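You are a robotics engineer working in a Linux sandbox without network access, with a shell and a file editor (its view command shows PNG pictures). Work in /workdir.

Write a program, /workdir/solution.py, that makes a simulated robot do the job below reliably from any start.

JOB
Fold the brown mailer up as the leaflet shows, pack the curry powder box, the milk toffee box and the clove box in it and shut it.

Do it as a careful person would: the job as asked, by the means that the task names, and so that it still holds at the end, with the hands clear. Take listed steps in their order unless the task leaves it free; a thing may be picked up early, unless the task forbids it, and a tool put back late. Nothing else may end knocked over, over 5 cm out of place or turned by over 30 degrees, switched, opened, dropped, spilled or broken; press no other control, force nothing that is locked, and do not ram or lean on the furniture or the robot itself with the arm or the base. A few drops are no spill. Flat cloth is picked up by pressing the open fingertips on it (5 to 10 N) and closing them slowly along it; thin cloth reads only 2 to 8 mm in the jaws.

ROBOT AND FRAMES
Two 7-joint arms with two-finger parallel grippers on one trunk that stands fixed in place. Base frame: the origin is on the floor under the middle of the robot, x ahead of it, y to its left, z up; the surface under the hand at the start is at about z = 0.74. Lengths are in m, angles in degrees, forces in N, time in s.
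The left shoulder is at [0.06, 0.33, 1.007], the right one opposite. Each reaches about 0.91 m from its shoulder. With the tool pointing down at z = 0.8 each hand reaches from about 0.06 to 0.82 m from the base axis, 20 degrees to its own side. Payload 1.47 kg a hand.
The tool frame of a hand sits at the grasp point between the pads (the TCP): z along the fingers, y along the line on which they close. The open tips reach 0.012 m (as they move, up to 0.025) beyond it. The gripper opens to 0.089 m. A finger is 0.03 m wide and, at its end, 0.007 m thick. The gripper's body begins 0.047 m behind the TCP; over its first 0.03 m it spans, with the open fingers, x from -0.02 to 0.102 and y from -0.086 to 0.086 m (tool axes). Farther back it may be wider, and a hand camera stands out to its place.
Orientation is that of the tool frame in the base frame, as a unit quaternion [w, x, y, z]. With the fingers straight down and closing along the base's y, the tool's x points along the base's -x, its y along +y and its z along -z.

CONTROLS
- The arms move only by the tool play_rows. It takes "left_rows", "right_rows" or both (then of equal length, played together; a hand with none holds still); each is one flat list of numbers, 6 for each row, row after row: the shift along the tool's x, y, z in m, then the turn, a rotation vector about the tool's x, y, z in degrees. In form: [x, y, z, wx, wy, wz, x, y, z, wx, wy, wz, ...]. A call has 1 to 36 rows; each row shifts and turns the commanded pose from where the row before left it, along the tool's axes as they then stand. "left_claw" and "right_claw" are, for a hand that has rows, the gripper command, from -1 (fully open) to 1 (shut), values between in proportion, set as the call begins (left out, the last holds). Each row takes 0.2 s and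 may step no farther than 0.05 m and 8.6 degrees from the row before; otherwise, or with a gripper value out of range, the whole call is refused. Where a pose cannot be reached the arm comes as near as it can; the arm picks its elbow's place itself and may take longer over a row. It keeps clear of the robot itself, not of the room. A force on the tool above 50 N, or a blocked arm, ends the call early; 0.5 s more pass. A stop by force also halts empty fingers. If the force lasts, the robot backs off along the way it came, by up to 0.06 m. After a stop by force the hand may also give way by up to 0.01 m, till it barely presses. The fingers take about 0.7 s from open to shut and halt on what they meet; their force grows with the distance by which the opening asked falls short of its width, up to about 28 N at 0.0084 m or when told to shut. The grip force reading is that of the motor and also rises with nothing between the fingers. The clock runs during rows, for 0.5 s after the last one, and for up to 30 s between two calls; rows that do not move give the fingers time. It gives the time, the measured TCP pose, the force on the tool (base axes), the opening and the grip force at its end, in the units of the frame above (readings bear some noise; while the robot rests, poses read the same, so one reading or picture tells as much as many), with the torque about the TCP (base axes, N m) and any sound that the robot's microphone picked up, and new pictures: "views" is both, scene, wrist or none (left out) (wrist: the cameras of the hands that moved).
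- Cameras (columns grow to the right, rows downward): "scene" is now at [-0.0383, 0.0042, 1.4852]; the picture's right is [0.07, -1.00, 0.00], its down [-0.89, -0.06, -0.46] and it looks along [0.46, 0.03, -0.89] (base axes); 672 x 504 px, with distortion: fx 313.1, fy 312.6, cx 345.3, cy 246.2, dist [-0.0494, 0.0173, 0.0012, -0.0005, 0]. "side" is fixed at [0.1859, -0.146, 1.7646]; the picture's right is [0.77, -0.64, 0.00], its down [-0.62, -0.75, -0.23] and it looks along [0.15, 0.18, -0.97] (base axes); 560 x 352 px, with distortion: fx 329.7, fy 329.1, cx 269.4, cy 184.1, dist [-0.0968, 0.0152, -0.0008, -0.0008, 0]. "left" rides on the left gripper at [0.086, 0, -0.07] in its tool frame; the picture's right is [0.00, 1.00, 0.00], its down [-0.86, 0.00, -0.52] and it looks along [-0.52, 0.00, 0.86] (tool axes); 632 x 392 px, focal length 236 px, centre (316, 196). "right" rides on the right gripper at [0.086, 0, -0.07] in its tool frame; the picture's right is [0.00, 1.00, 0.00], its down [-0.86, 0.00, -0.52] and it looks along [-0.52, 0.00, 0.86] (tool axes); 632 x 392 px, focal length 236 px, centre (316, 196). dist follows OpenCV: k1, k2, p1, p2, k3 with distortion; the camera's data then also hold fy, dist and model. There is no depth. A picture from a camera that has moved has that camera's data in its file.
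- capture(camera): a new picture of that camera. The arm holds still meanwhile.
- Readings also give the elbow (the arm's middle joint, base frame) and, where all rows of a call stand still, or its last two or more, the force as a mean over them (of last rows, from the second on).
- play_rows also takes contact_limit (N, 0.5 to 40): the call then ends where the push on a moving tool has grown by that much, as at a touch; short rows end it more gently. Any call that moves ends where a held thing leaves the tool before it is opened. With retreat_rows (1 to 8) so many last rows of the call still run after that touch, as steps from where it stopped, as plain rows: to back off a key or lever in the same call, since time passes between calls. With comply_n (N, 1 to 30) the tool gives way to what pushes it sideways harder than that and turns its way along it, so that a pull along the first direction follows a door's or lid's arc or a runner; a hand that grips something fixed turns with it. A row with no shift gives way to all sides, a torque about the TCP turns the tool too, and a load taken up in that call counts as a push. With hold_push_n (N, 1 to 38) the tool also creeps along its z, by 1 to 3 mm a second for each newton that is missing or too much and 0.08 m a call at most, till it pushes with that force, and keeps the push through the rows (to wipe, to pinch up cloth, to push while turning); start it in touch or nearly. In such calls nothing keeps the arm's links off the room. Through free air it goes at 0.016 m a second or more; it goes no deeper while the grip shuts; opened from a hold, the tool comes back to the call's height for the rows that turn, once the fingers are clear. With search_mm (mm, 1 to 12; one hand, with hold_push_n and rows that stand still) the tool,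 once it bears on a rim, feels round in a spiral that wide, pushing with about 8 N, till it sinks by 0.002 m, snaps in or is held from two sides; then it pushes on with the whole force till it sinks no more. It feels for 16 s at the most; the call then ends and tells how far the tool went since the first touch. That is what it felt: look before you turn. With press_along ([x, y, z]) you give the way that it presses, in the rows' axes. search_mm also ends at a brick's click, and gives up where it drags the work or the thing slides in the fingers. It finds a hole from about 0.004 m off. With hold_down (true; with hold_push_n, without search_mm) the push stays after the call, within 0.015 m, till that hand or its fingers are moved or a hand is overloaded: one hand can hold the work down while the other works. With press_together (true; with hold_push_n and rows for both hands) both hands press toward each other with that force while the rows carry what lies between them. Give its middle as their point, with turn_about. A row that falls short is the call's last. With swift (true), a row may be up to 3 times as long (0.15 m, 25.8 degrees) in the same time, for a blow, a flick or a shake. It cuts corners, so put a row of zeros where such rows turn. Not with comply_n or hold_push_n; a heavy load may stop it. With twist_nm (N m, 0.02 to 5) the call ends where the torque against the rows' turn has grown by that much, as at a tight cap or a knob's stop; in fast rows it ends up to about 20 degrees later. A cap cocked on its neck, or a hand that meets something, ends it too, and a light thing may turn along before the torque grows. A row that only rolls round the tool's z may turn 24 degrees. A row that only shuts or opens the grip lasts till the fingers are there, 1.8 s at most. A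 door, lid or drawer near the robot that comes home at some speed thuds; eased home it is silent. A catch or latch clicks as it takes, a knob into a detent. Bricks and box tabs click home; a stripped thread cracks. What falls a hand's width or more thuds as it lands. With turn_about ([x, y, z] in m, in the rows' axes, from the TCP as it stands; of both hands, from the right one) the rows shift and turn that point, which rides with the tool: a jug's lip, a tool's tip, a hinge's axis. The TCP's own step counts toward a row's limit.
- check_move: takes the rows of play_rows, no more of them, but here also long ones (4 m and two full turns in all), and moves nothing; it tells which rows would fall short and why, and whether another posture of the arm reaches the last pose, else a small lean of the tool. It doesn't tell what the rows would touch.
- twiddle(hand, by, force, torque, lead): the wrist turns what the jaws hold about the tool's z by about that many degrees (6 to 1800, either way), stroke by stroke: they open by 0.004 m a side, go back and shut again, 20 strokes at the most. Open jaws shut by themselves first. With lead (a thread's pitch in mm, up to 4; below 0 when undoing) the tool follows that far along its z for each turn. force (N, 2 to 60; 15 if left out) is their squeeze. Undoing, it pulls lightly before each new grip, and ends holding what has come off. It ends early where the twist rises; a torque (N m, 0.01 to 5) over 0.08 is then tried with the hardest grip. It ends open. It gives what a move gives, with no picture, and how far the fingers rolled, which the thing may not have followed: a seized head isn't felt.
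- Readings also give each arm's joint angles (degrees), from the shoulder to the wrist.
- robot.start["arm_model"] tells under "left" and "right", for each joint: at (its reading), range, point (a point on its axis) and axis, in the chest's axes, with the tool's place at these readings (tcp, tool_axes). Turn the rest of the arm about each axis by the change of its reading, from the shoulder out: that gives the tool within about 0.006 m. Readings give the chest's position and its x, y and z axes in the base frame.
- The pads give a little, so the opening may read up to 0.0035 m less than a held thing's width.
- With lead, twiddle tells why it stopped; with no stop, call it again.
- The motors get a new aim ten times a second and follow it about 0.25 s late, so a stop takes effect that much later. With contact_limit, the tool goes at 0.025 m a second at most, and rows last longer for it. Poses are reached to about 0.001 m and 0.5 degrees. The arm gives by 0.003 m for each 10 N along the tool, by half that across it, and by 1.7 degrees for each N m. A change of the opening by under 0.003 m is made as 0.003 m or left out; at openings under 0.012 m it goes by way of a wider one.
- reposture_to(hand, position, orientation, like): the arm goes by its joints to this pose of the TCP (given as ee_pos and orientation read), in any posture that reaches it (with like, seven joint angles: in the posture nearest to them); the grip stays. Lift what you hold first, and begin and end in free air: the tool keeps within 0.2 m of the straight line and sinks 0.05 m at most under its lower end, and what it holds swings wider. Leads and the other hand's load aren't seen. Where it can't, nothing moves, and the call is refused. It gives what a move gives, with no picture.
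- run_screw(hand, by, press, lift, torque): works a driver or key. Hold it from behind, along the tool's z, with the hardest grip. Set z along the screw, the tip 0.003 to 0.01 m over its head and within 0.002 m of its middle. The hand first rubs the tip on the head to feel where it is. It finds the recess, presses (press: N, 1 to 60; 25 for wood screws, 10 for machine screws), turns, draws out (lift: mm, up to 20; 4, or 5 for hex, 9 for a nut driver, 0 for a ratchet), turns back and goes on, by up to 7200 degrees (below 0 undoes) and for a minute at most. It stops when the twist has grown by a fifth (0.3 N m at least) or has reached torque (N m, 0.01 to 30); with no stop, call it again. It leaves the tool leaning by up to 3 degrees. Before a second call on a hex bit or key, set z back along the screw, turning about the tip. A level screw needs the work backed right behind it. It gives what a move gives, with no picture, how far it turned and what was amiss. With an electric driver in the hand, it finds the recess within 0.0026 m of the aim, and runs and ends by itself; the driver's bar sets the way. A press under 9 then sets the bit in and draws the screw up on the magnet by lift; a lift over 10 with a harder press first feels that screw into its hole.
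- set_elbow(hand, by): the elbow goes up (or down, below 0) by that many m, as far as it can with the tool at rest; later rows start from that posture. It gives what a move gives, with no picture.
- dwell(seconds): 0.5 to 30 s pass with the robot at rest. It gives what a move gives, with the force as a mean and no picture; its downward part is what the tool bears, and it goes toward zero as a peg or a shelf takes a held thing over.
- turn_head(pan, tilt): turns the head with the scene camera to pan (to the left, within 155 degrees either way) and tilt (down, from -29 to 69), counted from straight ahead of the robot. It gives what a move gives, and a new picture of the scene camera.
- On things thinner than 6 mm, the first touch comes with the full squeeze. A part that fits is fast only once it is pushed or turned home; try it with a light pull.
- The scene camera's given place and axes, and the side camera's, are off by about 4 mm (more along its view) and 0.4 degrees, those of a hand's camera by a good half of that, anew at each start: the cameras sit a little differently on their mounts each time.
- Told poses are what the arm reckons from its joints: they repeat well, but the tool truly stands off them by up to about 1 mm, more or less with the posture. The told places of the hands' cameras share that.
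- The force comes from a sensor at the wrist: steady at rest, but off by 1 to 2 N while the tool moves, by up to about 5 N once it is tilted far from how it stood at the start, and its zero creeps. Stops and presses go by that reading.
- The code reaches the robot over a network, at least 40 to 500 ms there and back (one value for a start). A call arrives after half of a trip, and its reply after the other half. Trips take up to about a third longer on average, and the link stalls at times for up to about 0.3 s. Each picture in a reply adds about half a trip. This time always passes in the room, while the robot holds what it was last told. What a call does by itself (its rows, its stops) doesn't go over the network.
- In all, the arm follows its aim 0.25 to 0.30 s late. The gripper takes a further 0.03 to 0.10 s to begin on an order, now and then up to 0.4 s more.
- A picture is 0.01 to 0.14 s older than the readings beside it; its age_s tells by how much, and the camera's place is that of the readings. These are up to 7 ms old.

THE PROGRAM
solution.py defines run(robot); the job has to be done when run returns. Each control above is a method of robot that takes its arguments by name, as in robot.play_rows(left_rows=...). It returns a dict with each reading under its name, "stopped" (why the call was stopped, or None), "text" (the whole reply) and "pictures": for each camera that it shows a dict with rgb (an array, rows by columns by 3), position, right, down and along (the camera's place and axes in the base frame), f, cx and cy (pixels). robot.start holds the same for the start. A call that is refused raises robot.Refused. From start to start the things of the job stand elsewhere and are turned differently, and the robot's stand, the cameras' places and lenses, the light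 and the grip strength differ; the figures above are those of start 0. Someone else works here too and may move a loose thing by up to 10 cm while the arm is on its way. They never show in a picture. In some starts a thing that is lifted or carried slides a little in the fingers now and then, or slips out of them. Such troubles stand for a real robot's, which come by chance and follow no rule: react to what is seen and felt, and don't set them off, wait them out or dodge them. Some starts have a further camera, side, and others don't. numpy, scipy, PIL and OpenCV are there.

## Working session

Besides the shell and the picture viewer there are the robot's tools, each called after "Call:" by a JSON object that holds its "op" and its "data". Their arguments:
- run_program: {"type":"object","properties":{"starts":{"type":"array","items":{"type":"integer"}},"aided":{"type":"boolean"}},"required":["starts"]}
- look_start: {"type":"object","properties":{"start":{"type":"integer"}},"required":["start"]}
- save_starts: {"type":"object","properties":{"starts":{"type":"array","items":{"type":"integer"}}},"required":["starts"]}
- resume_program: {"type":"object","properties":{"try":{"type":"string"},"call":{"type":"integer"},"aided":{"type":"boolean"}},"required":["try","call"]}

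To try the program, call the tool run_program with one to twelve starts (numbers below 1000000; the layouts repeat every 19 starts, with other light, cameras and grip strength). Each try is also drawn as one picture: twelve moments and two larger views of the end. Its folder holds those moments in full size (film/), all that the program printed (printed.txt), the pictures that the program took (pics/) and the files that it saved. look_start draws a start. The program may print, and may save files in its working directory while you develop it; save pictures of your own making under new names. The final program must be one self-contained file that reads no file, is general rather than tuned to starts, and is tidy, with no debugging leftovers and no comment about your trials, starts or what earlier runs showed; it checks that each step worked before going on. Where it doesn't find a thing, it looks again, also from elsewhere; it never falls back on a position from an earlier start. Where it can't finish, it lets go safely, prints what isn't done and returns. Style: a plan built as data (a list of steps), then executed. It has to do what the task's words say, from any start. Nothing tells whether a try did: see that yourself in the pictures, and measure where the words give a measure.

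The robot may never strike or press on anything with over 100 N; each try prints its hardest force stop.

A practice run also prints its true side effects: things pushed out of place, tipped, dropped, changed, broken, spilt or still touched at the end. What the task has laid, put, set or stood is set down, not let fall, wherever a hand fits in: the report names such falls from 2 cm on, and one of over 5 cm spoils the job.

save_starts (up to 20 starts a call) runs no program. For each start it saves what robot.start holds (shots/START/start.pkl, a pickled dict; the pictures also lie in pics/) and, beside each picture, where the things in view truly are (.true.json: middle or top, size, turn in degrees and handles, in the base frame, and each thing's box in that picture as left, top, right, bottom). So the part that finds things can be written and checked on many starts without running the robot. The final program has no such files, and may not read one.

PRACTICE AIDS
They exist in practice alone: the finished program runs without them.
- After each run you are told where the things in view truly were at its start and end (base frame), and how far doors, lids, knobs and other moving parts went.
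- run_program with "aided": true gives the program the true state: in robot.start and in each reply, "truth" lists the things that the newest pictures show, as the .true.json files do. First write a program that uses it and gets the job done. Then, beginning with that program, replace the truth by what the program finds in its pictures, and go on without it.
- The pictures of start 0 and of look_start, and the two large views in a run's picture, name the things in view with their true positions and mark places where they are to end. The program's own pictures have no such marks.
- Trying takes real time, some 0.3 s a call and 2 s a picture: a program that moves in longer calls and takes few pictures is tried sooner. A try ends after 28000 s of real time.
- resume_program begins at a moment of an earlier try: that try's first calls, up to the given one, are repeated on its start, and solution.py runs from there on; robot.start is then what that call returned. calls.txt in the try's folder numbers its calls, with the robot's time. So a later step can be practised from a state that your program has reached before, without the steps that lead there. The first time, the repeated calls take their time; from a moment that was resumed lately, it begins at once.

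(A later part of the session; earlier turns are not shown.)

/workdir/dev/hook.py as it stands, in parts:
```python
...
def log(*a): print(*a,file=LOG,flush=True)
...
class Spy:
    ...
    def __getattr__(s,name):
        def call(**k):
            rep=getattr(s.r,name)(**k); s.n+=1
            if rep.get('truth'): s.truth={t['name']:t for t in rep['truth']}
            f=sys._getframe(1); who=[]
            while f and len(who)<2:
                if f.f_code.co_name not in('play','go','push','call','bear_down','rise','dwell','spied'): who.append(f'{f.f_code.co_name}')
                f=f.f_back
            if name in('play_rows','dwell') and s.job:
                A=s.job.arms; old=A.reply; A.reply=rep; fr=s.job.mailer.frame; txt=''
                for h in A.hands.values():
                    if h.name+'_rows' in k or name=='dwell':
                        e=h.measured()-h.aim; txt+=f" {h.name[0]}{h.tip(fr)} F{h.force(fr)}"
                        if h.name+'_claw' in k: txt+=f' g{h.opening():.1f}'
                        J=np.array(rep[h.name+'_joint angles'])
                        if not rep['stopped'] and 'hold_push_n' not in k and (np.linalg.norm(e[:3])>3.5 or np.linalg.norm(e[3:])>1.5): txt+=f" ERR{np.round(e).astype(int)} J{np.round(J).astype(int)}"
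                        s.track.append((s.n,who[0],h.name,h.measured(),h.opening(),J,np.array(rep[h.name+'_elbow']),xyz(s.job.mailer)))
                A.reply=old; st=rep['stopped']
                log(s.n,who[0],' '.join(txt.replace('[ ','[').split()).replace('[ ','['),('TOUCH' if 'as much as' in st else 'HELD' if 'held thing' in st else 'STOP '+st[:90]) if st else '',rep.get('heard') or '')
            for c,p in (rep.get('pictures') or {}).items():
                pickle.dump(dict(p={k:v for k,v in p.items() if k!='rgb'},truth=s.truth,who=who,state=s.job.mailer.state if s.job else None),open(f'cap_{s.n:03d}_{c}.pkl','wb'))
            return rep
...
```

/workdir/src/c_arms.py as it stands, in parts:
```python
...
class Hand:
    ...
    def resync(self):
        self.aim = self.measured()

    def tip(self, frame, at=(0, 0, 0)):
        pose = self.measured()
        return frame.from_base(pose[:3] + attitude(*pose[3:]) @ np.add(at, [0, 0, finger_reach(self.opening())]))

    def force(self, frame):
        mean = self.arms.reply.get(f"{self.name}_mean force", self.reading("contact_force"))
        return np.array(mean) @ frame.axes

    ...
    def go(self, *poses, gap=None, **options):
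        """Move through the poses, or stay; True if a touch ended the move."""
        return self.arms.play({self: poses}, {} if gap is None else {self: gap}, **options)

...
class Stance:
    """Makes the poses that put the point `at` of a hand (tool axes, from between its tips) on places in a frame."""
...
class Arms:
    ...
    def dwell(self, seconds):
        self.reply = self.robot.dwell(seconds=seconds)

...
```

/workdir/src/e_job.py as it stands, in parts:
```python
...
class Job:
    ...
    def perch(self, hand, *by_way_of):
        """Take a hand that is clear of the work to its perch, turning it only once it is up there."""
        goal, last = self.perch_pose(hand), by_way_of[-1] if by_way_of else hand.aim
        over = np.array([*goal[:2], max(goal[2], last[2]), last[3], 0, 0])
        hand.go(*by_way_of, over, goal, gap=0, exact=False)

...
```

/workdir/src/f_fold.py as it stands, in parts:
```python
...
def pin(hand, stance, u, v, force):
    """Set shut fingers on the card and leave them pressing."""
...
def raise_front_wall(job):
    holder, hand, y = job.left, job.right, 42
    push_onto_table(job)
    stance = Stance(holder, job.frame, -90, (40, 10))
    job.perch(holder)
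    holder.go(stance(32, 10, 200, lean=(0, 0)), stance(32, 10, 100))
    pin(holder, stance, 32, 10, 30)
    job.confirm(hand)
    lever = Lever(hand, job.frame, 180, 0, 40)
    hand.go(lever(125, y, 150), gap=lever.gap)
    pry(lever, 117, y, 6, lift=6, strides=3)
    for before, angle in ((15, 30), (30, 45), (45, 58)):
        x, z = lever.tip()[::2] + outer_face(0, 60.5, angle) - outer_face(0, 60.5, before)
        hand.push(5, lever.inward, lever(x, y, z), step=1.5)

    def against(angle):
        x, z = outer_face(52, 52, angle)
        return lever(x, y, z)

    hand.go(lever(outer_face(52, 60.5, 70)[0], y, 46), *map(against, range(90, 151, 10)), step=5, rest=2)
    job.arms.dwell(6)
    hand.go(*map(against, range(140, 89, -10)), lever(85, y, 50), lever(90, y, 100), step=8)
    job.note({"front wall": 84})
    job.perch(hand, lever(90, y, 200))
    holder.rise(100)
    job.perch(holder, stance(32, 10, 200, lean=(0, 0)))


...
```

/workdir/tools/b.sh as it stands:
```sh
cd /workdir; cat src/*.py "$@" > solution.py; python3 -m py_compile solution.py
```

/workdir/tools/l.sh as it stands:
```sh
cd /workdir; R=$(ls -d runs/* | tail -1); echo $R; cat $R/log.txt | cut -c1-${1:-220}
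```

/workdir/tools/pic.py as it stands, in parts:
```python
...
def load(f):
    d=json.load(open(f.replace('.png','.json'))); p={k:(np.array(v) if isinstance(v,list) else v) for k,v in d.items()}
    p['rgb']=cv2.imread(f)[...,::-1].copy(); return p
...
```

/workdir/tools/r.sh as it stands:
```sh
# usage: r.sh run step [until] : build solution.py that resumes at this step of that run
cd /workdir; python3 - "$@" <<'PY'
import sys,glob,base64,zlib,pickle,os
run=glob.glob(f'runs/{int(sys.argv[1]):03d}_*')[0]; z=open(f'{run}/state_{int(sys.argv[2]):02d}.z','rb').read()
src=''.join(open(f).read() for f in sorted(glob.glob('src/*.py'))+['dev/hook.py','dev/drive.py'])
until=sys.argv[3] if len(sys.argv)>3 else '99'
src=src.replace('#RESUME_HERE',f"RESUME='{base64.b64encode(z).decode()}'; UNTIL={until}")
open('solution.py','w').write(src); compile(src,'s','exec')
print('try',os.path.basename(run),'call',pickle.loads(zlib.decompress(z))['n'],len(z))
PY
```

```bash
cd /workdir && sh tools/l.sh 900; python3 -c "
import pickle,numpy as np
s=pickle.load(open('shots/9/start.pkl','rb')); m=s['arm_model']['right']
print(str(m)[:1500])"
```

```text
runs/044_start9
{'left': {'at': [38.47, -18.85, -14.71, 119.25, -4.83, 79.12, -154.67], 'range': [[-175.0, 175.0], [-116.0, 118.0], [-175.0, 175.0], [-3.0, 181.0], [-175.0, 175.0], [-95.0, 178.0], [-175.0, 175.0]], 'point': [[0.06, 0.33, 0.0], [0.06, 0.33, 0.0], [-0.0141, 0.3889, 0.2773], [0.0318, 0.3694, 0.2937], [0.3515, 0.2246, 0.3045], [0.3515, 0.2246, 0.3045], [0.4201, 0.1921, 0.2074]], 'axis': [[0.0, 0.0, -1.0], [0.6221, 0.783, 0.0], [0.253, -0.201, -0.9464], [0.4135, 0.9068, -0.0821], [-0.8868, 0.4215, 0.1898], [0.4294, 0.9031, 0.0006], [0.0007, -0.001, 1.0]], 'slides': [False, False, False, False, False, False, False], 'tcp': [0.42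, 0.1923, 0.0576], 'tool_axes': [[-1.0, 0.0017, 0.0007], [0.0017, 1.0, 0.001], [-0.0007, 0.001, -1.0]]}, 'right': {'at': [55.19, -10.45, -25.56, 114.83, -4.85, 74.81, -148.83], 'range': [[-175.0, 175.0], [-116.0, 118.0], [-175.0, 175.0], [-3.0, 181.0], [-175.0, 175.0],
[238.7  94.2 930.6 175.1  -0.   -0.2] [0.0809, -0.2789, 1.3001] [0.2338, 0.213, 1.218] [0.3964, 0.1664, 0.7647] [40.1, 35.4, -25.8, 110.5, 27.4, 81.3, -99.4]
[-36, 42, -16] right hand would fall short: row 1 (row 1: the arm would meet the other arm; short by 0.056 m and 0.0 degrees; no clear posture reaches the last pose from here; it does with the tool turned by [11.0, 10.0, 0.0] degrees about the base axes)
[-36, 42, -80] every row is in reach
[0, 40, 0] right hand would fall short: row 1 (row 1: the arm would meet the other arm; short by 0.039 m and 0.0 degrees; no clear posture reaches the last pose from here; it does with the tool turned by [11.0, 10.0, 0.0] degrees about the base axes)
[-36, 0, 0] every row is in reach
{'at': [55.19, -10.45, -25.56, 114.83, -4.85, 74.81, -148.83], 'range': [[-175.0, 175.0], [-116.0, 118.0], [-175.0, 175.0], [-3.0, 181.0], [-175.0, 175.0], [-95.0, 178.0], [-175.0, 175.0]], 'point': [[0.06, -0.33, 0.0], [0.06, -0.33, 0.0], [0.0297, -0.3736, 0.2881], [0.0749, -0.3483, 0.2967], [0.378, -0.1718, 0.2806], [0.378, -0.1718, 0.2806], [0.4429, -0.1328, 0.1834]], 'axis': [[0.0, 0.0, 1.0], [-0.821, 0.5709, 0.0], [-0.1035, -0.1489, 0.9834], [-0.4984, 0.8634, 0.0783], [0.8246, 0.5, -0.2645], [-0.5193, 0.8546, -0.0033], [-0.0004, -0.0042, -1.0]], 'slides': [False, False, False, False, False, False, False], 'tcp': [0.4429, -0.1334, 0.0336], 'tool_axes': [[-1.0, -0.002, 0.0004], [-0.002, 1.0, -0.0042], [-0.0004, -0.0042, -1.0]]}
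```

```bash
cd /workdir && python3 - <<'EOF'
p='src/f_fold.py'; s=open(p).read()
s=s.replace('''    stance = Stance(holder, job.frame, -90, (40, 10))
    job.perch(holder)
    holder.go(stance(32, 10, 200, lean=(0, 0)), stance(32, 10, 100))
    pin(holder, stance, 32, 10, 30)
''','''    stance = Stance(holder, job.frame, 0, (0, 35))
    job.perch(holder)
    holder.go(stance(32, 120, 200, lean=(0, 0)), stance(32, 20, 100))
    pin(holder, stance, 32, 20, 30)
''')
s=s.replace("    job.perch(holder, stance(32, 10, 200, lean=(0, 0)))\n","    job.perch(holder)\n")
open(p,'w').write(s)
EOF
sh tools/r.sh 43 1
```

```text
try 043_start9 call 21 611657
```

Call:
{"op": "resume_program", "data": {"try": "043_start9", "call": 21, "aided": true}}

```text
start 9: the program ran to its end; ended at 91 s after 24 calls; force stops 1, the hardest at 50 N; side effects: mailer is still touched; picture: runs/045_start9/film.png
truly, at the start (base frame, m): brown mailer middle [0.337, 0.163, 0.741], turned -98.0 degrees; curry powder box middle [0.524, -0.062, 0.75], turned 18.0 degrees; brown mailer inside top [0.341, 0.162, 0.743], turned -98.0 degrees; milk toffee box middle [0.406, -0.136, 0.749], turned 9.0 degrees; clove box middle [0.547, -0.166, 0.749], turned -154.0 degrees; brown mailer back wall middle [0.423, 0.151, 0.741], turned to -0.0 degrees (shut 90.0, open 0.0); brown mailer left back ear middle [0.438, 0.267, 0.741], turned to 0.0 degrees (shut 90.0, open 0.0); brown mailer lid middle [0.508, 0.139, 0.741], turned to -0.0 degrees (shut 90.0, open 0.0); brown mailer left lid wing middle [0.523, 0.245, 0.741], turned to 0.0 degrees (shut 90.0, open 0.0); brown mailer left outer wall middle [0.354, 0.288, 0.741], turned to -0.0 degrees (shut 90.0, open 0.0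); brown mailer right inner wall middle [0.311, -0.029, 0.741], turned to 0.0 degrees (shut 90.0, open 0.0); brown mailer right back ear middle [0.406, 0.035, 0.741], turned to 0.0 degrees (shut 90.0, open 0.0); brown mailer right lid wing middle [0.494, 0.033, 0.741], turned to 0.0 degrees (shut 90.0, open 0.0); cup lid middle [0.485, -0.322, 0.746], turned 90.0 degrees; brown mailer right wall top middle [0.315, 0.004, 0.741], turned to 0.0 degrees (shut 90.0, open 0.0); brown mailer left wall top middle [0.358, 0.321, 0.741], turned to 0.0 degrees (shut 90.0, open 0.0)
truly, at the end (base frame, m): brown mailer middle [0.351, 0.16, 0.741], turned -97.0 degrees; curry powder box middle [0.524, -0.062, 0.75], turned 18.0 degrees; brown mailer inside top [0.355, 0.159, 0.743], turned -97.0 degrees; milk toffee box middle [0.406, -0.136, 0.749], turned 9.0 degrees; clove box middle [0.547, -0.166, 0.749], turned -154.0 degrees; brown mailer front wall middle [0.265, 0.171, 0.742], turned to 0.1 degrees (shut 90.0, open 0.0); brown mailer back wall middle [0.437, 0.149, 0.741], turned to 0.0 degrees (shut 90.0, open 0.0); brown mailer right front ear middle [0.251, 0.054, 0.742], turned to 0.0 degrees (shut 90.0, open 0.0); brown mailer left outer wall middle [0.367, 0.285, 0.742], turned to 0.2 degrees (shut 90.0, open 0.0); brown mailer left back ear middle [0.451, 0.265, 0.742], turned to 0.0 degrees (shut 90.0, open 0.0); brown mailer left wall top middle [0.371, 0.319, 0.742], turned to -0.0 degrees (shut 90.0, open 0.0); brown mailer left front ear middle [0.281, 0.287, 0.742], turned to 0.0 degrees (shut 90.0, open 0.0); brown mailer lid middle [0.522, 0.138, 0.742], turned to -0.0 degrees (shut 90.0, open 0.0); brown mailer right outer wall middle [0.334, 0.034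, 0.742], turned to 0.0 degrees (shut 90.0, open 0.0); brown mailer left lid wing middle [0.536, 0.244, 0.742], turned to 0.0 degrees (shut 90.0, open 0.0); brown mailer left inner wall middle [0.375, 0.352, 0.742], turned to -0.0 degrees (shut 90.0, open 0.0)
truly, parts that move: brown mailer back wall turns from 90 (shut) to 0 (open) degrees: -0 at the start, -0 to -0 on the way, 0 at the end; brown mailer left back ear turns from 90 (shut) to 0 (open) degrees: 0 at the start, 0 to 0 on the way, 0 at the end; brown mailer lid turns from 90 (shut) to 0 (open) degrees: -0 at the start, -0 to -0 on the way, -0 at the end; brown mailer left lid wing turns from 90 (shut) to 0 (open) degrees: 0 at the start, 0 to 0 on the way, 0 at the end; brown mailer left outer wall turns from 90 (shut) to 0 (open) degrees: -0 at the start, -0 to 0.2 on the way, 0.2 at the end; brown mailer right inner wall turns from 90 (shut) to 0 (open) degrees: 0 at the start, 0 to 0 on the way, -0 at the end; brown mailer right back ear turns from 90 (shut) to 0 (open) degrees: 0 at the start, 0 to 0 on the way, 0 at the end; brown mailer right lid wing turns from 90 (shut) to 0 (open) degrees: 0 at the start, 0 to 0 on the way, 0 at the end
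```

```bash
cd /workdir; sh tools/l.sh 150 | grep -v " perch " | tail -n 75
```

```text
runs/045_start9
== 1 raise the front wall n 21 t 45
   >> 23 r [335.7 160.6  -7.5] err [-1.3 -2.2  0.3] sup 0.97 [0.2 0.3 0.1] 
24 push_onto_table r[-0.7 -1. 19.6] F[-0. -0.5 0.5] g69.9  
25 push_onto_table r[-0.5 -1.3 2.4] F[-0.3 -0. 0.3] TOUCH 
26 push_onto_table r[-142.2 0. 8.9] F[-0.2 -0.4 -0.3]  
27 push_onto_table r[-120.3 -0.1 0.9] F[-0.2 -0.4 -0.5]  
28 push_onto_table r[-127.6 -0.3 100.4] F[0.4 -0.7 -0.2]  
   >> 30 r [347.1 159.1  -7.5] err [-1.6 -2.2  0.3] sup 0.98 [0.2 0.3 0.1] 
32 raise_front_wall l[31.6 19.7 100. ] F[1.1 0.8 2.1]  
33 pin l[31.6 19.8 39.2] F[1. 0.6 1.5]  
34 pin l[31.4 20.2 11.9] F[1.1 0.8 1.8]  
35 pin l[31.4 20.6 6.1] F[0.6 1.5 2.9] TOUCH 
36 pin l[31.6 20.1 4.3] F[-6.9 2.6 25.8]  
   >> 37 r [347.6 158.7  -7.6] err [-1.4 -2.1  0.3] sup 0.83 [0.2 0.3 0.1] 
38 raise_front_wall r[-140.3 -41.7 150.1] F[0.3 -0.4 -0.1] g39.9  
39 pry r[-141.6 -41.4 32.1] F[0.2 -0.6 0.3] g39.9  
40 pry r[-141.7 -41.1 6.4] F[0.1 -0.6 0.1]  
41 pry r[-141.4 -41.6 -0.3] F[-0. -0.7 0.8] TOUCH 
42 pry r[-141. -40.5 -0.2] F[-0.1 -0.7 0.4]  
43 pry r[-133.3 -40.5 0.5] F[-0. 0.1 0.1] TOUCH 
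44 pry r[-132.2 -39.9 0.4] F[-2.4 -0.5 0.4] STOP stopped in row 4 (left hand): the force on the tool passed its limit at 50 N (the readings 
== FAILED ^^^^^^^^^^^^^^^^^^^^^^
  File "solution.py", line 439, in push
    self.go(*poses, hold_push_n=force, press_along=along.tolist(), exact=False, **options)
    ~~~~~~~^^^^^^^^^^^^^^^^^^^^^^^^^^^^^^^^^^^^^^^^^^^^^^^^^^^^^^^^^^^^^^^^^^^^^^^^^^^^^^^
  File "solution.py", line 434, in go
    return self.arms.play({self: poses}, {} if gap is None else {self: gap}, **options)
           ~~~~~~~~~~~~~~^^^^^^^^^^^^^^^^^^^^^^^^^^^^^^^^^^^^^^^^^^^^^^^^^^^^^^^^^^^^^^
  File "solution.py", line 528, in play
    raise Snag(stopped)
<run_path>.Snag: stopped in row 4 (left hand): the force on the tool passed its limit at 50 N (the readings are from after the stop); the commanded po
```

```bash
cd /workdir && tail -n 3 runs/045_start9/log.txt | cut -c1-600; cat runs/045_start9/printed.txt | head; grep -h "hold\|table\|edge\|press" runs/0[12]*/log.txt 2>/dev/null | head -12 | cut -c1-250; ls runs | head -50 | tr '\n' ' '
```

```text
<run_path>.Snag: stopped in row 4 (left hand): the force on the tool passed its limit at 50 N (the readings are from after the stop); the commanded pose is now the measured one


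4 hold  l tip[ 22.1 -10.8   5.5] F[ 0.3 -0.2  1.5] TOUCH  
6 table  r tip[-141.   -20.4   -0.8] F[-0.  -0.4  0.3] (l [ 22.5 -11.1   3.9] F[-8.   2.9 29.2]) TOUCH  
9 edge  r tip[-132.4  -20.1   -0.4] F[ 0.1 -0.6  0.2] (l [ 22.7 -11.2   3.9] F[-7.3  2.6 29.3]) TOUCH  F=0 | [ 0 -1  1] 0 0
10 press  r tip[-129.7  -20.2   -0.3] F[-5.8 -1.2  0.8] (l [ 25.2 -11.6   3.9] F[-4.6  2.1 27.1])   F=0 | [ 3 -1  1] 0 0
4 hold  l tip[ 22.6 -10.7   5.6] F[-0.3  0.3  1.6] TOUCH  
6 table  r tip[-141.8  -19.8   -0.7] F[-0.3 -0.3 -0.1] (l [ 22.5 -10.7   3.7] F[-7.2  3.8 31.4]) TOUCH  
9 edge  r tip[-132.7  -20.4   -0.1] F[-0.5 -0.8 -0.2] (l [ 22.7 -10.8   3.6] F[-7.1  3.7 31.3]) TOUCH  F=0 | [ 0 -1  1] 0 0
10 press  r tip[-129.1  -20.3   -0.5] F[-8.3 -1.9  1.7] (l [ 26.3 -11.5   3.7] F[-3.1  2.7 29.2])   F=0 | [4 0 1] 0 0
5 hold  l tip[22.1  9.2  7.9] F[-0.4 -0.1  2. ] TOUCH  
10 table  r tip[-142.5  -42.3   -0.6] F[-0.3 -0.7  0. ] (l [22.3  9.2  6. ] F[-5.6 -0.7 23.9]) TOUCH  F=0 | [0 0 1] 0 0
12 edge  r tip[-134.4  -40.7   -0.4] F[-0.6 -0.6 -0.3] (l [22.4  9.2  6. ] F[-5.5 -0.8 24. ]) TOUCH  F=0 | [0 0 1] 0 0
13 press  r tip[-132.2  -41.1    0.1] F[-4.9 -1.1  0.5] (l [24.   9.4  5.8] F[-3.9 -0.7 23.7])   F=0 | [ 2 -1  1] 1 0
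002_start9 003_start9 004_start9 005_start9 006_start9 007_start9 008_start9 009_start9 010_start9 011_start9 012_start9 013_start9 014_start9 015_start9 016_start9 017_start9 018_start9 019_start14 020_start9 021_start9 022_start9 023_start9 024_start9 025_start9 026_start9 027_start9 028_start9 029_start9 030_start9 031_start9 032_start9 033_start9 034_start9 035_start9 036_start9 037_start9 038_start9 039_start9 040_start9 041_start9 042_start0 042_start16 043_start9 044_start9 045_start9 
```

View /workdir/runs/045_start9/film.png

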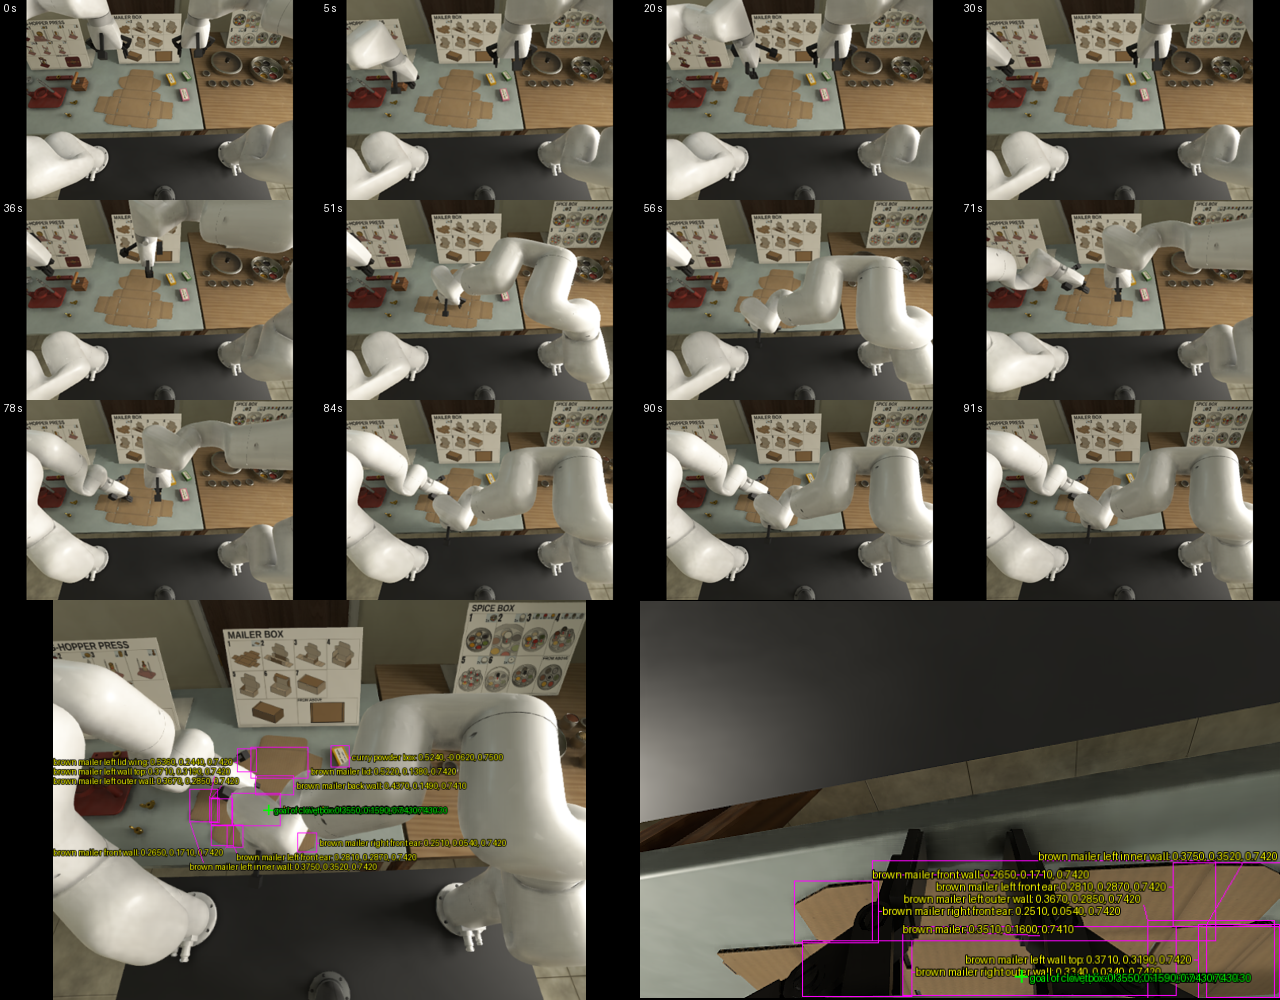

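```bash
cd /workdir && python3 - <<'EOF'
p='dev/hook.py'; s=open(p).read()
s=s.replace("""                        s.track.append(""","""                        s.track.append(""")
s=s.replace("""                A.reply=old; st=rep['stopped']""","""                    elif np.linalg.norm(h.force(fr))>6: txt+=f" ({h.name[0]} {np.round(h.force(fr)).astype(int)})"
                A.reply=old; st=rep['stopped']""")
open(p,'w').write(s)
EOF
cat > dev/x2.py <<'EOF'
def run(robot):
    def show(r): log({k:r[k] for k in r if k.startswith('left') and 'joint' not in k}, r['right_contact_force'], r['stopped'])
    show(robot.start|dict(stopped=None))
    for i in range(3): show(robot.dwell(seconds=0.5))
    for i in range(4):
        show(robot.play_rows(right_rows=[0.0]*12,hold_push_n=6,press_along=[-1,0,0]))
EOF
sh tools/b.sh dev/hook.py dev/x2.py
```

```text
(no output)
```

Call:
{"op": "resume_program", "data": {"try": "045_start9", "call": 43}}

```text
start 9: the program ran to its end; ended at 97 s after 7 calls; force stops 0; side effects: mailer is still touched; mailer front is still touched; picture: runs/046_start9/film.png
truly, at the start (base frame, m): brown mailer middle [0.337, 0.163, 0.741], turned -98.0 degrees; curry powder box middle [0.524, -0.062, 0.75], turned 18.0 degrees; brown mailer inside top [0.341, 0.162, 0.743], turned -98.0 degrees; milk toffee box middle [0.406, -0.136, 0.749], turned 9.0 degrees; clove box middle [0.547, -0.166, 0.749], turned -154.0 degrees; brown mailer back wall middle [0.423, 0.151, 0.741], turned to -0.0 degrees (shut 90.0, open 0.0); brown mailer left back ear middle [0.438, 0.267, 0.741], turned to 0.0 degrees (shut 90.0, open 0.0); brown mailer lid middle [0.508, 0.139, 0.741], turned to -0.0 degrees (shut 90.0,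 open 0.0); brown mailer left lid wing middle [0.523, 0.245, 0.741], turned to 0.0 degrees (shut 90.0, open 0.0); brown mailer left outer wall middle [0.354, 0.288, 0.741], turned to -0.0 degrees (shut 90.0, open 0.0); brown mailer right inner wall middle [0.311, -0.029, 0.741], turned to 0.0 degrees (shut 90.0, open 0.0); brown mailer right back ear middle [0.406, 0.035, 0.741], turned to 0.0 degrees (shut 90.0, open 0.0); brown mailer right lid wing middle [0.494, 0.033, 0.741], turned to 0.0 degrees (shut 90.0, open 0.0); cup lid middle [0.485, -0.322, 0.746], turned 90.0 degrees; brown mailer right wall top middle [0.315, 0.004, 0.741], turned to 0.0 degrees (shut 90.0, open 0.0); brown mailer left wall top middle [0.358, 0.321, 0.741], turned to 0.0 degrees (shut 90.0, open 0.0)
truly, at the end (base frame, m): brown mailer middle [0.351, 0.16, 0.741], turned -98.0 degrees; curry powder box middle [0.524, -0.062, 0.75], turned 18.0 degrees; brown mailer inside top [0.355, 0.16, 0.743], turned -98.0 degrees; milk toffee box middle [0.406, -0.136, 0.749], turned 9.0 degrees; clove box middle [0.547, -0.166, 0.749], turned -154.0 degrees; brown mailer front wall middle [0.265, 0.172, 0.741], turned to -0.0 degrees (shut 90.0, open 0.0); brown mailer back wall middle [0.437, 0.149, 0.742], turned to 0.1 degrees (shut 90.0, open 0.0); brown mailer right front ear middle [0.25, 0.055, 0.742], turned to 0.0 degrees (shut 90.0, open 0.0); brown mailer left outer wall middle [0.367, 0.286, 0.742], turned to 0.2 degrees (shut 90.0, open 0.0); brown mailer left back ear middle [0.451, 0.266, 0.742], turned to 0.0 degrees (shut 90.0, open 0.0); brown mailer left wall top middle [0.372, 0.319, 0.742], turned to -0.0 degrees (shut 90.0, open 0.0); brown mailer left front ear middle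 [0.281, 0.288, 0.741], turned to 0.0 degrees (shut 90.0, open 0.0); brown mailer lid middle [0.522, 0.138, 0.742], turned to -0.0 degrees (shut 90.0, open 0.0); brown mailer right outer wall middle [0.334, 0.035, 0.742], turned to 0.0 degrees (shut 90.0, open 0.0); brown mailer left lid wing middle [0.536, 0.244, 0.742], turned to 0.0 degrees (shut 90.0, open 0.0); brown mailer right back ear middle [0.42, 0.033, 0.742], turned to 0.0 degrees (shut 90.0, open 0.0)
truly, parts that move: brown mailer back wall turns from 90 (shut) to 0 (open) degrees: -0 at the start, -0 to 0.1 on the way, 0.1 at the end; brown mailer left back ear turns from 90 (shut) to 0 (open) degrees: 0 at the start, 0 to 0 on the way, 0 at the end; brown mailer lid turns from 90 (shut) to 0 (open) degrees: -0 at the start, -0 to -0 on the way, -0 at the end; brown mailer left lid wing turns from 90 (shut) to 0 (open) degrees: 0 at the start, 0 to 0 on the way, 0 at the end; brown mailer left outer wall turns from 90 (shut) to 0 (open) degrees: -0 at the start, -0 to 0.2 on the way, 0.2 at the end; brown mailer right inner wall turns from 90 (shut) to 0 (open) degrees: 0 at the start, 0 to 0 on the way, -0 at the end; brown mailer right back ear turns from 90 (shut) to 0 (open) degrees: 0 at the start, 0 to 0 on the way, 0 at the end; brown mailer right lid wing turns from 90 (shut) to 0 (open) degrees: 0 at the start, 0 to 0 on the way, 0 at the end
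```

```bash
cd /workdir && sh tools/l.sh 520 | sed "s/'left_//g"
```

```text
runs/046_start9
{ee_pos': [0.3836, 0.1891, 0.7645], orientation': [0.306, 0.95, -0.065, -0.019], contact_force': [-6.4, 3.0, 30.2], still pressing with': 30, moment': [-0.06, 0.28, -0.09], finger_gap': 0.0, finger_force': 20.7, elbow': [0.1518, 0.293, 1.288]} [0.0, 0.1, 0.1] None
{ee_pos': [0.3836, 0.1891, 0.7645], orientation': [0.306, 0.95, -0.065, -0.019], contact_force': [-6.0, 3.2, 30.0], mean force': [-6.09, 2.94, 30.13], still pressing with': 30, moment': [-0.09, 0.31, -0.12], finger_gap': 0.0, finger_force': 20.4, elbow': [0.1518, 0.293, 1.288]} [-0.1, 0.0, 0.1] None
{ee_pos': [0.3837, 0.1891, 0.7645], orientation': [0.306, 0.95, -0.065, -0.019], contact_force': [-6.0, 2.9, 30.0], mean force': [-5.99, 2.92, 30.06], still pressing with': 30, moment': [-0.06, 0.3, -0.11], finger_gap': 0.0, finger_force': 20.1, elbow': [0.1518, 0.293, 1.288]} [0.0, -0.2, -0.1] None
{ee_pos': [0.3837, 0.1891, 0.7645], orientation': [0.306, 0.95, -0.065, -0.019], contact_force': [-5.9, 2.9, 30.0], mean force': [-5.93, 2.87, 29.98], still pressing with': 30, moment': [-0.06, 0.3, -0.12], finger_gap': 0.0, finger_force': 20.5, elbow': [0.1518, 0.293, 1.288]} [0.0, 0.2, 0.0] None
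{ee_pos': [0.384, 0.189, 0.7645], orientation': [0.306, 0.95, -0.065, -0.018], contact_force': [-5.3, 2.4, 29.6], mean force': [-5.35, 2.61, 29.54], still pressing with': 30, moment': [-0.05, 0.27, -0.06], finger_gap': 0.0, finger_force': 20.2, elbow': [0.1518, 0.293, 1.288]} [-4.3, 0.6, 0.2] None
{ee_pos': [0.3848, 0.189, 0.7643], orientation': [0.306, 0.95, -0.065, -0.018], contact_force': [-4.1, 2.4, 29.0], mean force': [-4.55, 2.5, 29.13], still pressing with': 30, moment': [-0.07, 0.29, -0.06], finger_gap': 0.0, finger_force': 20.1, elbow': [0.1518, 0.293, 1.288]} [-5.0, -0.6, 0.9] None
{ee_pos': [0.3849, 0.189, 0.7643], orientation': [0.305, 0.95, -0.065, -0.017], contact_force': [-4.0, 2.7, 28.6], mean force': [-3.97, 2.45, 28.68], still pressing with': 30, moment': [-0.09, 0.25, -0.05], finger_gap': 0.0, finger_force': 20.3, elbow': [0.1518, 0.293, 1.288]} [-6.0, -1.2, 1.3] None
{ee_pos': [0.385, 0.189, 0.7643], orientation': [0.305, 0.95, -0.065, -0.017], contact_force': [-3.7, 2.4, 28.5], mean force': [-3.82, 2.42, 28.58], still pressing with': 30, moment': [-0.06, 0.26, -0.07], finger_gap': 0.0, finger_force': 20.8, elbow': [0.1518, 0.293, 1.288]} [-6.1, -0.9, 1.6] None
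```

```bash
cd /workdir && python3 - <<'EOF'
p='src/f_fold.py'; s=open(p).read()
s=s.replace("Stance(holder, job.frame, 0, (0, 35))","Stance(holder, job.frame, 0, (8, 35))").replace("pin(holder, stance, 32, 20, 30)","pin(holder, stance, 28, 20, 26)")
open(p,'w').write(s)
EOF
sh tools/r.sh 43 1
```

```text
try 043_start9 call 21 611657
```

Call:
{"op": "resume_program", "data": {"try": "043_start9", "call": 21, "aided": true}}

```text
start 9: the program ran to its end; ended at 134 s after 36 calls; force stops 0; side effects: none; picture: runs/047_start9/film.png
truly, at the start (base frame, m): brown mailer middle [0.337, 0.163, 0.741], turned -98.0 degrees; curry powder box middle [0.524, -0.062, 0.75], turned 18.0 degrees; brown mailer inside top [0.341, 0.162, 0.743], turned -98.0 degrees; milk toffee box middle [0.406, -0.136, 0.749], turned 9.0 degrees; clove box middle [0.547, -0.166, 0.749], turned -154.0 degrees; brown mailer back wall middle [0.423, 0.151, 0.741], turned to -0.0 degrees (shut 90.0, open 0.0); brown mailer left back ear middle [0.438, 0.267, 0.741], turned to 0.0 degrees (shut 90.0, open 0.0); brown mailer lid middle [0.508, 0.139, 0.741], turned to -0.0 degrees (shut 90.0, open 0.0); brown mailer left lid wing middle [0.523, 0.245, 0.741], turned to 0.0 degrees (shut 90.0, open 0.0); brown mailer left outer wall middle [0.354, 0.288, 0.741], turned to -0.0 degrees (shut 90.0, open 0.0); brown mailer right inner wall middle [0.311, -0.029, 0.741], turned to 0.0 degrees (shut 90.0, open 0.0); brown mailer right back ear middle [0.406, 0.035, 0.741], turned to 0.0 degrees (shut 90.0, open 0.0); brown mailer right lid wing middle [0.494, 0.033, 0.741], turned to 0.0 degrees (shut 90.0, open 0.0); cup lid middle [0.485, -0.322, 0.746],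 turned 90.0 degrees; brown mailer right wall top middle [0.315, 0.004, 0.741], turned to 0.0 degrees (shut 90.0, open 0.0); brown mailer left wall top middle [0.358, 0.321, 0.741], turned to 0.0 degrees (shut 90.0, open 0.0)
truly, at the end (base frame, m): brown mailer middle [0.351, 0.158, 0.742], turned -96.0 degrees; curry powder box middle [0.524, -0.062, 0.75], turned 18.0 degrees; brown mailer inside top [0.355, 0.158, 0.743], turned -96.0 degrees; milk toffee box middle [0.406, -0.136, 0.749], turned 9.0 degrees; clove box middle [0.547, -0.166, 0.749], turned -154.0 degrees; brown mailer front wall middle [0.292, 0.164, 0.772], turned to 83.6 degrees (shut 90.0, open 0.0); brown mailer back wall middle [0.438, 0.15, 0.741], turned to 0.0 degrees (shut 90.0, open 0.0); brown mailer left outer wall middle [0.364, 0.284, 0.742], turned to 0.1 degrees (shut 90.0, open 0.0); brown mailer left front ear middle [0.301, 0.281, 0.77], turned to -4.9 degrees (shut 90.0, open 0.0); brown mailer left back ear middle [0.448, 0.267, 0.742], turned to 0.1 degrees (shut 90.0, open 0.0); brown mailer left wall top middle [0.367, 0.318, 0.742], turned to -0.0 degrees (shut 90.0, open 0.0); brown mailer lid middle [0.523, 0.142, 0.742], turned to 0.0 degrees (shut 90.0, open 0.0); brown mailer right front ear middle [0.278, 0.048, 0.77], turned to -4.9 degrees (shut 90.0, open 0.0); brown mailer right back ear middle [0.425, 0.033, 0.742], turned to 0.0 degrees (shut 90.0, open 0.0); brown mailer right outer wall middle [0.339, 0.033, 0.742], turned to 0.0 degrees (shut 90.0, open 0.0); brown mailer left lid wing middle [0.534, 0.248, 0.742], turned to 0.0 degrees (shut 90.0, open 0.0)
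truly, parts that move: brown mailer back wall turns from 90 (shut) to 0 (open) degrees: -0 at the start, -0 to 4.4 on the way, 0 at the end; brown mailer left back ear turns from 90 (shut) to 0 (open) degrees: 0 at the start, 0 to 0.1 on the way, 0.1 at the end; brown mailer lid turns from 90 (shut) to 0 (open) degrees: -0 at the start, -0.1 to -0 on the way, 0 at the end; brown mailer left lid wing turns from 90 (shut) to 0 (open) degrees: 0 at the start, 0 to 0 on the way, 0 at the end; brown mailer left outer wall turns from 90 (shut) to 0 (open) degrees: -0 at the start, -0 to 0.8 on the way, 0.1 at the end; brown mailer right inner wall turns from 90 (shut) to 0 (open) degrees: 0 at the start, 0 to 0 on the way, -0 at the end; brown mailer right back ear turns from 90 (shut) to 0 (open) degrees: 0 at the start, 0 to 0 on the way, 0 at the end; brown mailer right lid wing turns from 90 (shut) to 0 (open) degrees: 0 at the start, 0 to 0 on the way, 0 at the end
```

```bash
cd /workdir; sh tools/l.sh 150 | grep -v " perch " | tail -n +10 | tail -n 85
```

```text
32 raise_front_wall l[32.4 20.3 99.3] F[0.7 1.2 1.6]  
33 pin l[26.5 19.7 39. ] F[0.6 0.7 1.6]  
34 pin l[27.3 20. 12.3] F[0.7 0.7 1.5]  
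35 pin l[27.9 20.1 7.9] F[1.5 1. 2.9] TOUCH 
36 pin l[27.7 20. 5.8] F[-4.9 2.8 22.2]  
   >> 37 r [346.9 158.8  -7.7] err [-1.1 -2.2  0.3] sup 0.83 [0.2 0.3 0.1] 
38 raise_front_wall (l [-4 2 24]) r[-140.2 -42.1 149.2] F[0.3 -0.6 0.3] g39.9  
39 pry (l [-6 2 27]) r[-141.4 -41.8 31.6] F[-0.3 -0.7 0.2] g39.9  
40 pry (l [-5 2 27]) r[-141.3 -41.7 5.3] F[-0. -0.5 0.1]  
41 pry (l [-5 2 27]) r[-141.9 -41.9 -0.1] F[-0.3 -0.4 0.1] TOUCH 
42 pry (l [-5 2 27]) r[-139.9 -40.9 -0. ] F[-0.1 -0.6 0.3]  
43 pry (l [-5 2 27]) r[-133.5 -41.1 0.8] F[-0.3 -0.5 0.4] TOUCH 
44 pry (l [-4 2 26]) r[-132.7 -40.2 0.4] F[-4.4 -1.7 1.5]  
45 pry (l [-1 2 25]) r[-129.3 -44.4 2.4] F[-4.2 -1.9 -0.7]  
46 pry (l [0 2 26]) r[-127.8 -41.8 2.8] F[-7. -2.4 -1.9]  
47 pry (l [1 1 26]) r[-125.4 -42.3 3.5] F[-5.1 -1.6 -1.8]  
48 pry (l [1 1 26]) r[-124.6 -42.5 0.9] F[-6.5 -1.8 -1.8]  
49 raise_front_wall (l [2 1 28]) r[-122.7 -42.4 14.2] F[-5.5 -0.7 -2.8]  
50 raise_front_wall (l [3 2 26]) r[-118. -42.2 27.8] F[-4.8 -1.2 -2.3]  
51 raise_front_wall (l [3 1 25]) r[-109.6 -41.9 38.2] F[-4.2 -0.6 -1.6]  
52 raise_front_wall (l [1 2 25]) r[-23.8 -39.6 34.4] F[-7.6 -1. 6.1] ERR[-1 2 6 0 0 -1] J[72 23 -12 117 8 40 -118]  
53 raise_front_wall l[32.9 19.4 5.6] F[1.3 1.6 25.1] ERR[5 -1 0 0 -1 0] J[29 13 -22 144 57 50 -49] r[-23. -39.6 33.9] F[-6.4 -1. 5. ] ERR[0 2 5 0 0 -1
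54 raise_front_wall (l [1 1 25]) r[-102.4 -43. 96.8] F[-0.2 -0.5 -0.3] ERR[2 -1 -3 0 0 0] J[81 13 -12 120 3 48 -105]  
56 raise_front_wall l[29.1 18.9 95.2] F[0.8 0.7 1.4] ERR[-4 0 -10 0 1 -1] J[29 -4 -23 145 40 57 -30]  
== FAILED ^^^^
  File "solution.py", line 880, in raise_front_wall
    holder.rise(100)
    ~~~~~~~~~~~^^^^^
  File "solution.py", line 447, in rise
    self.go(self.aim + [0, 0, 8, 0, 0, 0], self.aim + [0, 0, height, 0, 0, 0], step=20)
    ~~~~~~~^^^^^^^^^^^^^^^^^^^^^^^^^^^^^^^^^^^^^^^^^^^^^^^^^^^^^^^^^^^^^^^^^^^^^^^^^^^^
  File "solution.py", line 434, in go
    return self.arms.play({self: poses}, {} if gap is None else {self: gap}, **options)
           ~~~~~~~~~~~~~~^^^^^^^^^^^^^^^^^^^^^^^^^^^^^^^^^^^^^^^^^^^^^^^^^^^^^^^^^^^^^^
  File "solution.py", line 537, in play
    raise Snag(f"the {hand.name} hand did not get where it was sent")
<run_path>.Snag: the left hand did not get where it was sent

F=84 lFE=-5 rFE=-5
```

```bash
cd /workdir && python3 - <<'EOF'
p='src/c_arms.py'; s=open(p).read()
s=s.replace("""self.aim + [0, 0, height, 0, 0, 0], step=20)
""","""self.aim + [0, 0, height, 0, 0, 0], step=20, exact=False)
        self.resync()
""")
open(p,'w').write(s)
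p='dev/hook.py'; s=open(p).read()
s=s.replace("if h.name+'_rows' in k or name=='dwell':","if h.name+'_rows' in k or name=='dwell' and np.linalg.norm(h.force(fr))<15 and h.tip(fr)[2]<190:")
s=s.replace("(np.linalg.norm(e[:3])>3.5 or np.linalg.norm(e[3:])>1.5)","(np.linalg.norm(e[:3])>7 or np.linalg.norm(e[3:])>2.5) and name!='dwell' and sys._getframe(3).f_code.co_name!='rise'")
s=s.replace("""txt+=f" ({h.name[0]} {np.round(h.force(fr)).astype(int)})\"""","""txt+=f" ({h.force(fr)[2]:.0f})\"""")
open(p,'w').write(s)
EOF
sh tools/r.sh 43 1
```

```text
try 043_start9 call 21 611657
```

Call:
{"op": "resume_program", "data": {"try": "043_start9", "call": 21, "aided": true}}

```text
start 9: the program ran to its end; ended at 576 s after 188 calls; force stops 0; side effects: mailer left inner is still touched; mailer flap is still touched; picture: runs/048_start9/film.png
truly, at the start (base frame, m): brown mailer middle [0.337, 0.163, 0.741], turned -98.0 degrees; curry powder box middle [0.524, -0.062, 0.75], turned 18.0 degrees; brown mailer inside top [0.341, 0.162, 0.743], turned -98.0 degrees; milk toffee box middle [0.406, -0.136, 0.749], turned 9.0 degrees; clove box middle [0.547, -0.166, 0.749], turned -154.0 degrees; brown mailer back wall middle [0.423, 0.151, 0.741], turned to -0.0 degrees (shut 90.0, open 0.0); brown mailer left back ear middle [0.438, 0.267, 0.741], turned to 0.0 degrees (shut 90.0, open 0.0); brown mailer lid middle [0.508, 0.139, 0.741], turned to -0.0 degrees (shut 90.0, open 0.0); brown mailer left lid wing middle [0.523, 0.245, 0.741], turned to 0.0 degrees (shut 90.0, open 0.0); brown mailer left outer wall middle [0.354, 0.288, 0.741], turned to -0.0 degrees (shut 90.0, open 0.0); brown mailer right inner wall middle [0.311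, -0.029, 0.741], turned to 0.0 degrees (shut 90.0, open 0.0); brown mailer right back ear middle [0.406, 0.035, 0.741], turned to 0.0 degrees (shut 90.0, open 0.0); brown mailer right lid wing middle [0.494, 0.033, 0.741], turned to 0.0 degrees (shut 90.0, open 0.0); cup lid middle [0.485, -0.322, 0.746], turned 90.0 degrees; brown mailer right wall top middle [0.315, 0.004, 0.741], turned to 0.0 degrees (shut 90.0, open 0.0); brown mailer left wall top middle [0.358, 0.321, 0.741], turned to 0.0 degrees (shut 90.0, open 0.0)
truly, at the end (base frame, m): brown mailer middle [0.373, 0.157, 0.741], turned -90.0 degrees; curry powder box middle [0.524, -0.062, 0.75], turned 18.0 degrees; brown mailer inside top [0.377, 0.157, 0.743], turned -90.0 degrees; milk toffee box middle [0.406, -0.136, 0.749], turned 9.0 degrees; clove box middle [0.547, -0.166, 0.749], turned -154.0 degrees; brown mailer left inner wall middle [0.373, 0.216, 0.807], turned to 21.6 degrees (shut 90.0, open 0.0); brown mailer left wall top middle [0.373, 0.249, 0.804], turned to 64.9 degrees (shut 90.0, open 0.0); brown mailer left outer wall middle [0.373, 0.252, 0.772], turned to 90.4 degrees (shut 90.0, open 0.0); brown mailer left front ear middle [0.341, 0.249, 0.771], turned to 90.0 degrees (shut 90.0, open 0.0); brown mailer left back ear middle [0.415, 0.244, 0.777], turned to 101.0 degrees (shut 90.0, open 0.0); brown mailer tuck flap middle [0.491, 0.156, 0.929], turned to 1.3 degrees (shut 90.0, open 0.0); brown mailer left lid wing middle [0.466, 0.263, 0.852], turned to 0.0 degrees (shut 90.0, open 0.0); brown mailer front wall middle [0.316, 0.157, 0.772], turned to 88.7 degrees (shut 90.0, open 0.0); brown mailer back wall middle [0.439, 0.156, 0.771], turned to 72.9 degrees (shut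 90.0, open 0.0); brown mailer lid middle [0.465, 0.156, 0.852], turned to -1.6 degrees (shut 90.0, open 0.0); brown mailer right lid wing middle [0.465, 0.049, 0.852], turned to 0.0 degrees (shut 90.0, open 0.0)
truly, parts that move: brown mailer back wall turns from 90 (shut) to 0 (open) degrees: -0 at the start, -0.1 to 143.6 on the way, 72.9 at the end; brown mailer left back ear turns from 90 (shut) to 0 (open) degrees: 0 at the start, -16 to 131.7 on the way, 101 at the end; brown mailer lid turns from 90 (shut) to 0 (open) degrees: -0 at the start, -1.6 to 14.8 on the way, -1.6 at the end; brown mailer left lid wing turns from 90 (shut) to 0 (open) degrees: 0 at the start, 0 to 0 on the way, 0 at the end; brown mailer left outer wall turns from 90 (shut) to 0 (open) degrees: -0 at the start, -0 to 90.4 on the way, 90.4 at the end; brown mailer right inner wall turns from 90 (shut) to 0 (open) degrees: 0 at the start, 0 to 0 on the way, -0 at the end; brown mailer right back ear turns from 90 (shut) to 0 (open) degrees: 0 at the start, -16 to 129 on the way, 74.7 at the end; brown mailer right lid wing turns from 90 (shut) to 0 (open) degrees: 0 at the start, 0 to 0.1 on the way, 0 at the end
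```

```bash
cd /workdir; sh tools/l.sh 150 | grep  "==\|>>\|ERR\|STOP\|PLACE\|HELD"; tail -n 22 $(ls -d runs/* | tail -1)/log.txt | cut -c1-160
```

```text
== 1 raise the front wall n 21 t 45
   >> 23 r [335.5 159.9  -7.5] err [-1.5 -2.8  0.4] sup 0.96 [0.2 0.3 0.1] 
   >> 30 r [347.  158.1  -7.8] err [-1.1 -2.8  0.2] sup 0.97 [0.2 0.3 0.1] 
   >> 37 r [346.8 158.4  -7.9] err [-1.4 -1.8  0.2] sup 0.82 [0.2 0.3 0.1] 
== 2 make room behind the lid n 57 t 141
   >> 59 r [351.2 155.7  -5.5] err [-0.8 -1.8  0.4] sup 0.97 [0.2 0.3 0.1] F=84 lFE=-6 rFE=-6
   PLACE [351.2 155.7  -5.5] -> [303.2 171.7   0. ] crowding [0.] [36.] depth [109.4]
== 3 raise the back wall n 66 t 162
   >> 68 r [300.3 171.2  -0.2] err [-0.8 -2.2  0.1] sup 0.98 [0.2 0.3 0.1] F=84 lFE=-6 rFE=-6
   >> 76 l [301.4 176.   -0.5] err [-0.4  1.4 -0.2] sup 0.98 [0.2 0.3 0.1] F=84 lFE=-6 rFE=-6 rTop=2
== 4 make room beside the ears n 107 t 290
   >> 109 r [291.5 175.    3.6] err [-1.5 -2.   0.6] sup 0.97 [0.2 0.4 0.1] lBE=-2 lFE=-6 Lid=1 rBE=-2 rFE=-6 rTop=1 T=1
   PLACE [291.5 175.    3.6] -> [387.5 167.    0. ] crowding [0.] [0.] depth [193.7]
== 5 fold the right ears in n 116 t 312
   >> 118 l [385.6 169.7  -0.2] err [-0.4  0.7 -0.2] sup 0.97 [0.2 0.4 0.1] lBE=-2 lFE=-6 rBE=-2 rFE=-6 rTop=1 T=1
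   >> 125 r [385.2 166.9   0.1] err [-1.2 -2.2  0.2] sup 0.83 [0.2 0.5 0.1] B=78 F=84 lBE=-2 lFE=-6 rFE=-6
== 6 fold the left ears in n 142 t 390
   >> 144 r [386.6 165.7   0.1] err [-1.4 -2.3  0.1] sup 0.91 [0.2 0.4 0.1] lBE=-2 lFE=-6 rBE=75 rFE=80 rTop=1 T=1
   >> 152 l [388.1 171.1  -0.1] err [-0.6  1.1 -0.2] sup 0.92 [0.2 0.5 0.1] B=70 F=81 lFE=-6 rBE=75 rFE=80 rTop=1
== 7 make room beside the left wall n 170 t 478
   >> 172 r [388.1 168.3   0.1] err [-0.9 -2.7  0.1] sup 0.97 [0.2 0.4 0.1] lBE=77 lFE=81 rBE=75 rFE=80 T=1
   PLACE [388.1 168.3   0.1] -> [372.1 152.3   0. ] crowding [0.] [0.] depth [178.3]
== 8 fold and lock the left wall n 179 t 500
   >> 181 r [369.3 152.2   0.2] err [-0.7 -2.8  0.2] sup 0.98 [0.2 0.4 0.1] lBE=77 lFE=81 rBE=75 rFE=80 T=1
   >> 188 l [370.6 157.4   0.3] err [-0.   1.   0.1] sup 0.66 [0.3 0.4 0.1] B=72 F=90 lBE=77 lFE=81 rBE=75 rFE=80
208 fold_left_wall r[135.7 -53.9 209.5] F[3.4 -1.7 12. ] g0.0 ERR[5 1 9 0 -1 0] J[12 20 31 99 9 49 124]  
== FAILED in run
201 lift_side_wall l[0.2 207.5 37.6] F[0.8 1.7 1.4] (21)  
202 lift_side_wall l[0.4 160.8 97.3] F[0.2 1.3 0.9] (21)  
203 lift_side_wall l[-1.6 158.8 97.6] F[0.1 1.5 0.6] g0.0 (20)  
204 lift_side_wall l[-1.5 116.8 92.8] F[0.4 1. 1.3] (22)  
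205 lift_side_wall l[-0.8 74. 69.4] F[-2. 2.2 6.5] (21)  
206 let_go_of_wall (6) r[-58.7 -43.2 1.2] F[-2.6 -1.5 13.6] g31.2  
207 let_go_of_wall r[-57.8 -45.2 95.5] F[-0. -0.9 0.3]  
208 fold_left_wall r[135.7 -53.9 209.5] F[3.4 -1.7 12. ] g0.0 ERR[5 1 9 0 -1 0] J[12 20 31 99 9 49 124]  
== FAILED in run
    else: step.act(job,*step.details)
          ~~~~~~~~^^^^^^^^^^^^^^^^^^^
  File "solution.py", line 1118, in fold_left_wall
    holder.go(behind(-60, -70, 260), behind(130, -55, 260), behind(130, -55, 200), gap=0)
    ~~~~~~~~~^^^^^^^^^^^^^^^^^^^^^^^^^^^^^^^^^^^^^^^^^^^^^^^^^^^^^^^^^^^^^^^^^^^^^^^^^^^^
  File "solution.py", line 434, in go
    return self.arms.play({self: poses}, {} if gap is None else {self: gap}, **options)
           ~~~~~~~~~~~~~~^^^^^^^^^^^^^^^^^^^^^^^^^^^^^^^^^^^^^^^^^^^^^^^^^^^^^^^^^^^^^^
  File "solution.py", line 538, in play
    raise Snag(f"the {hand.name} hand did not get where it was sent")
<run_path>.Snag: the right hand did not get where it was sent

B=73 F=89 lBE=101 lFE=90 lI=22 lO=90 lTop=65 Lid=-2 T=1
```

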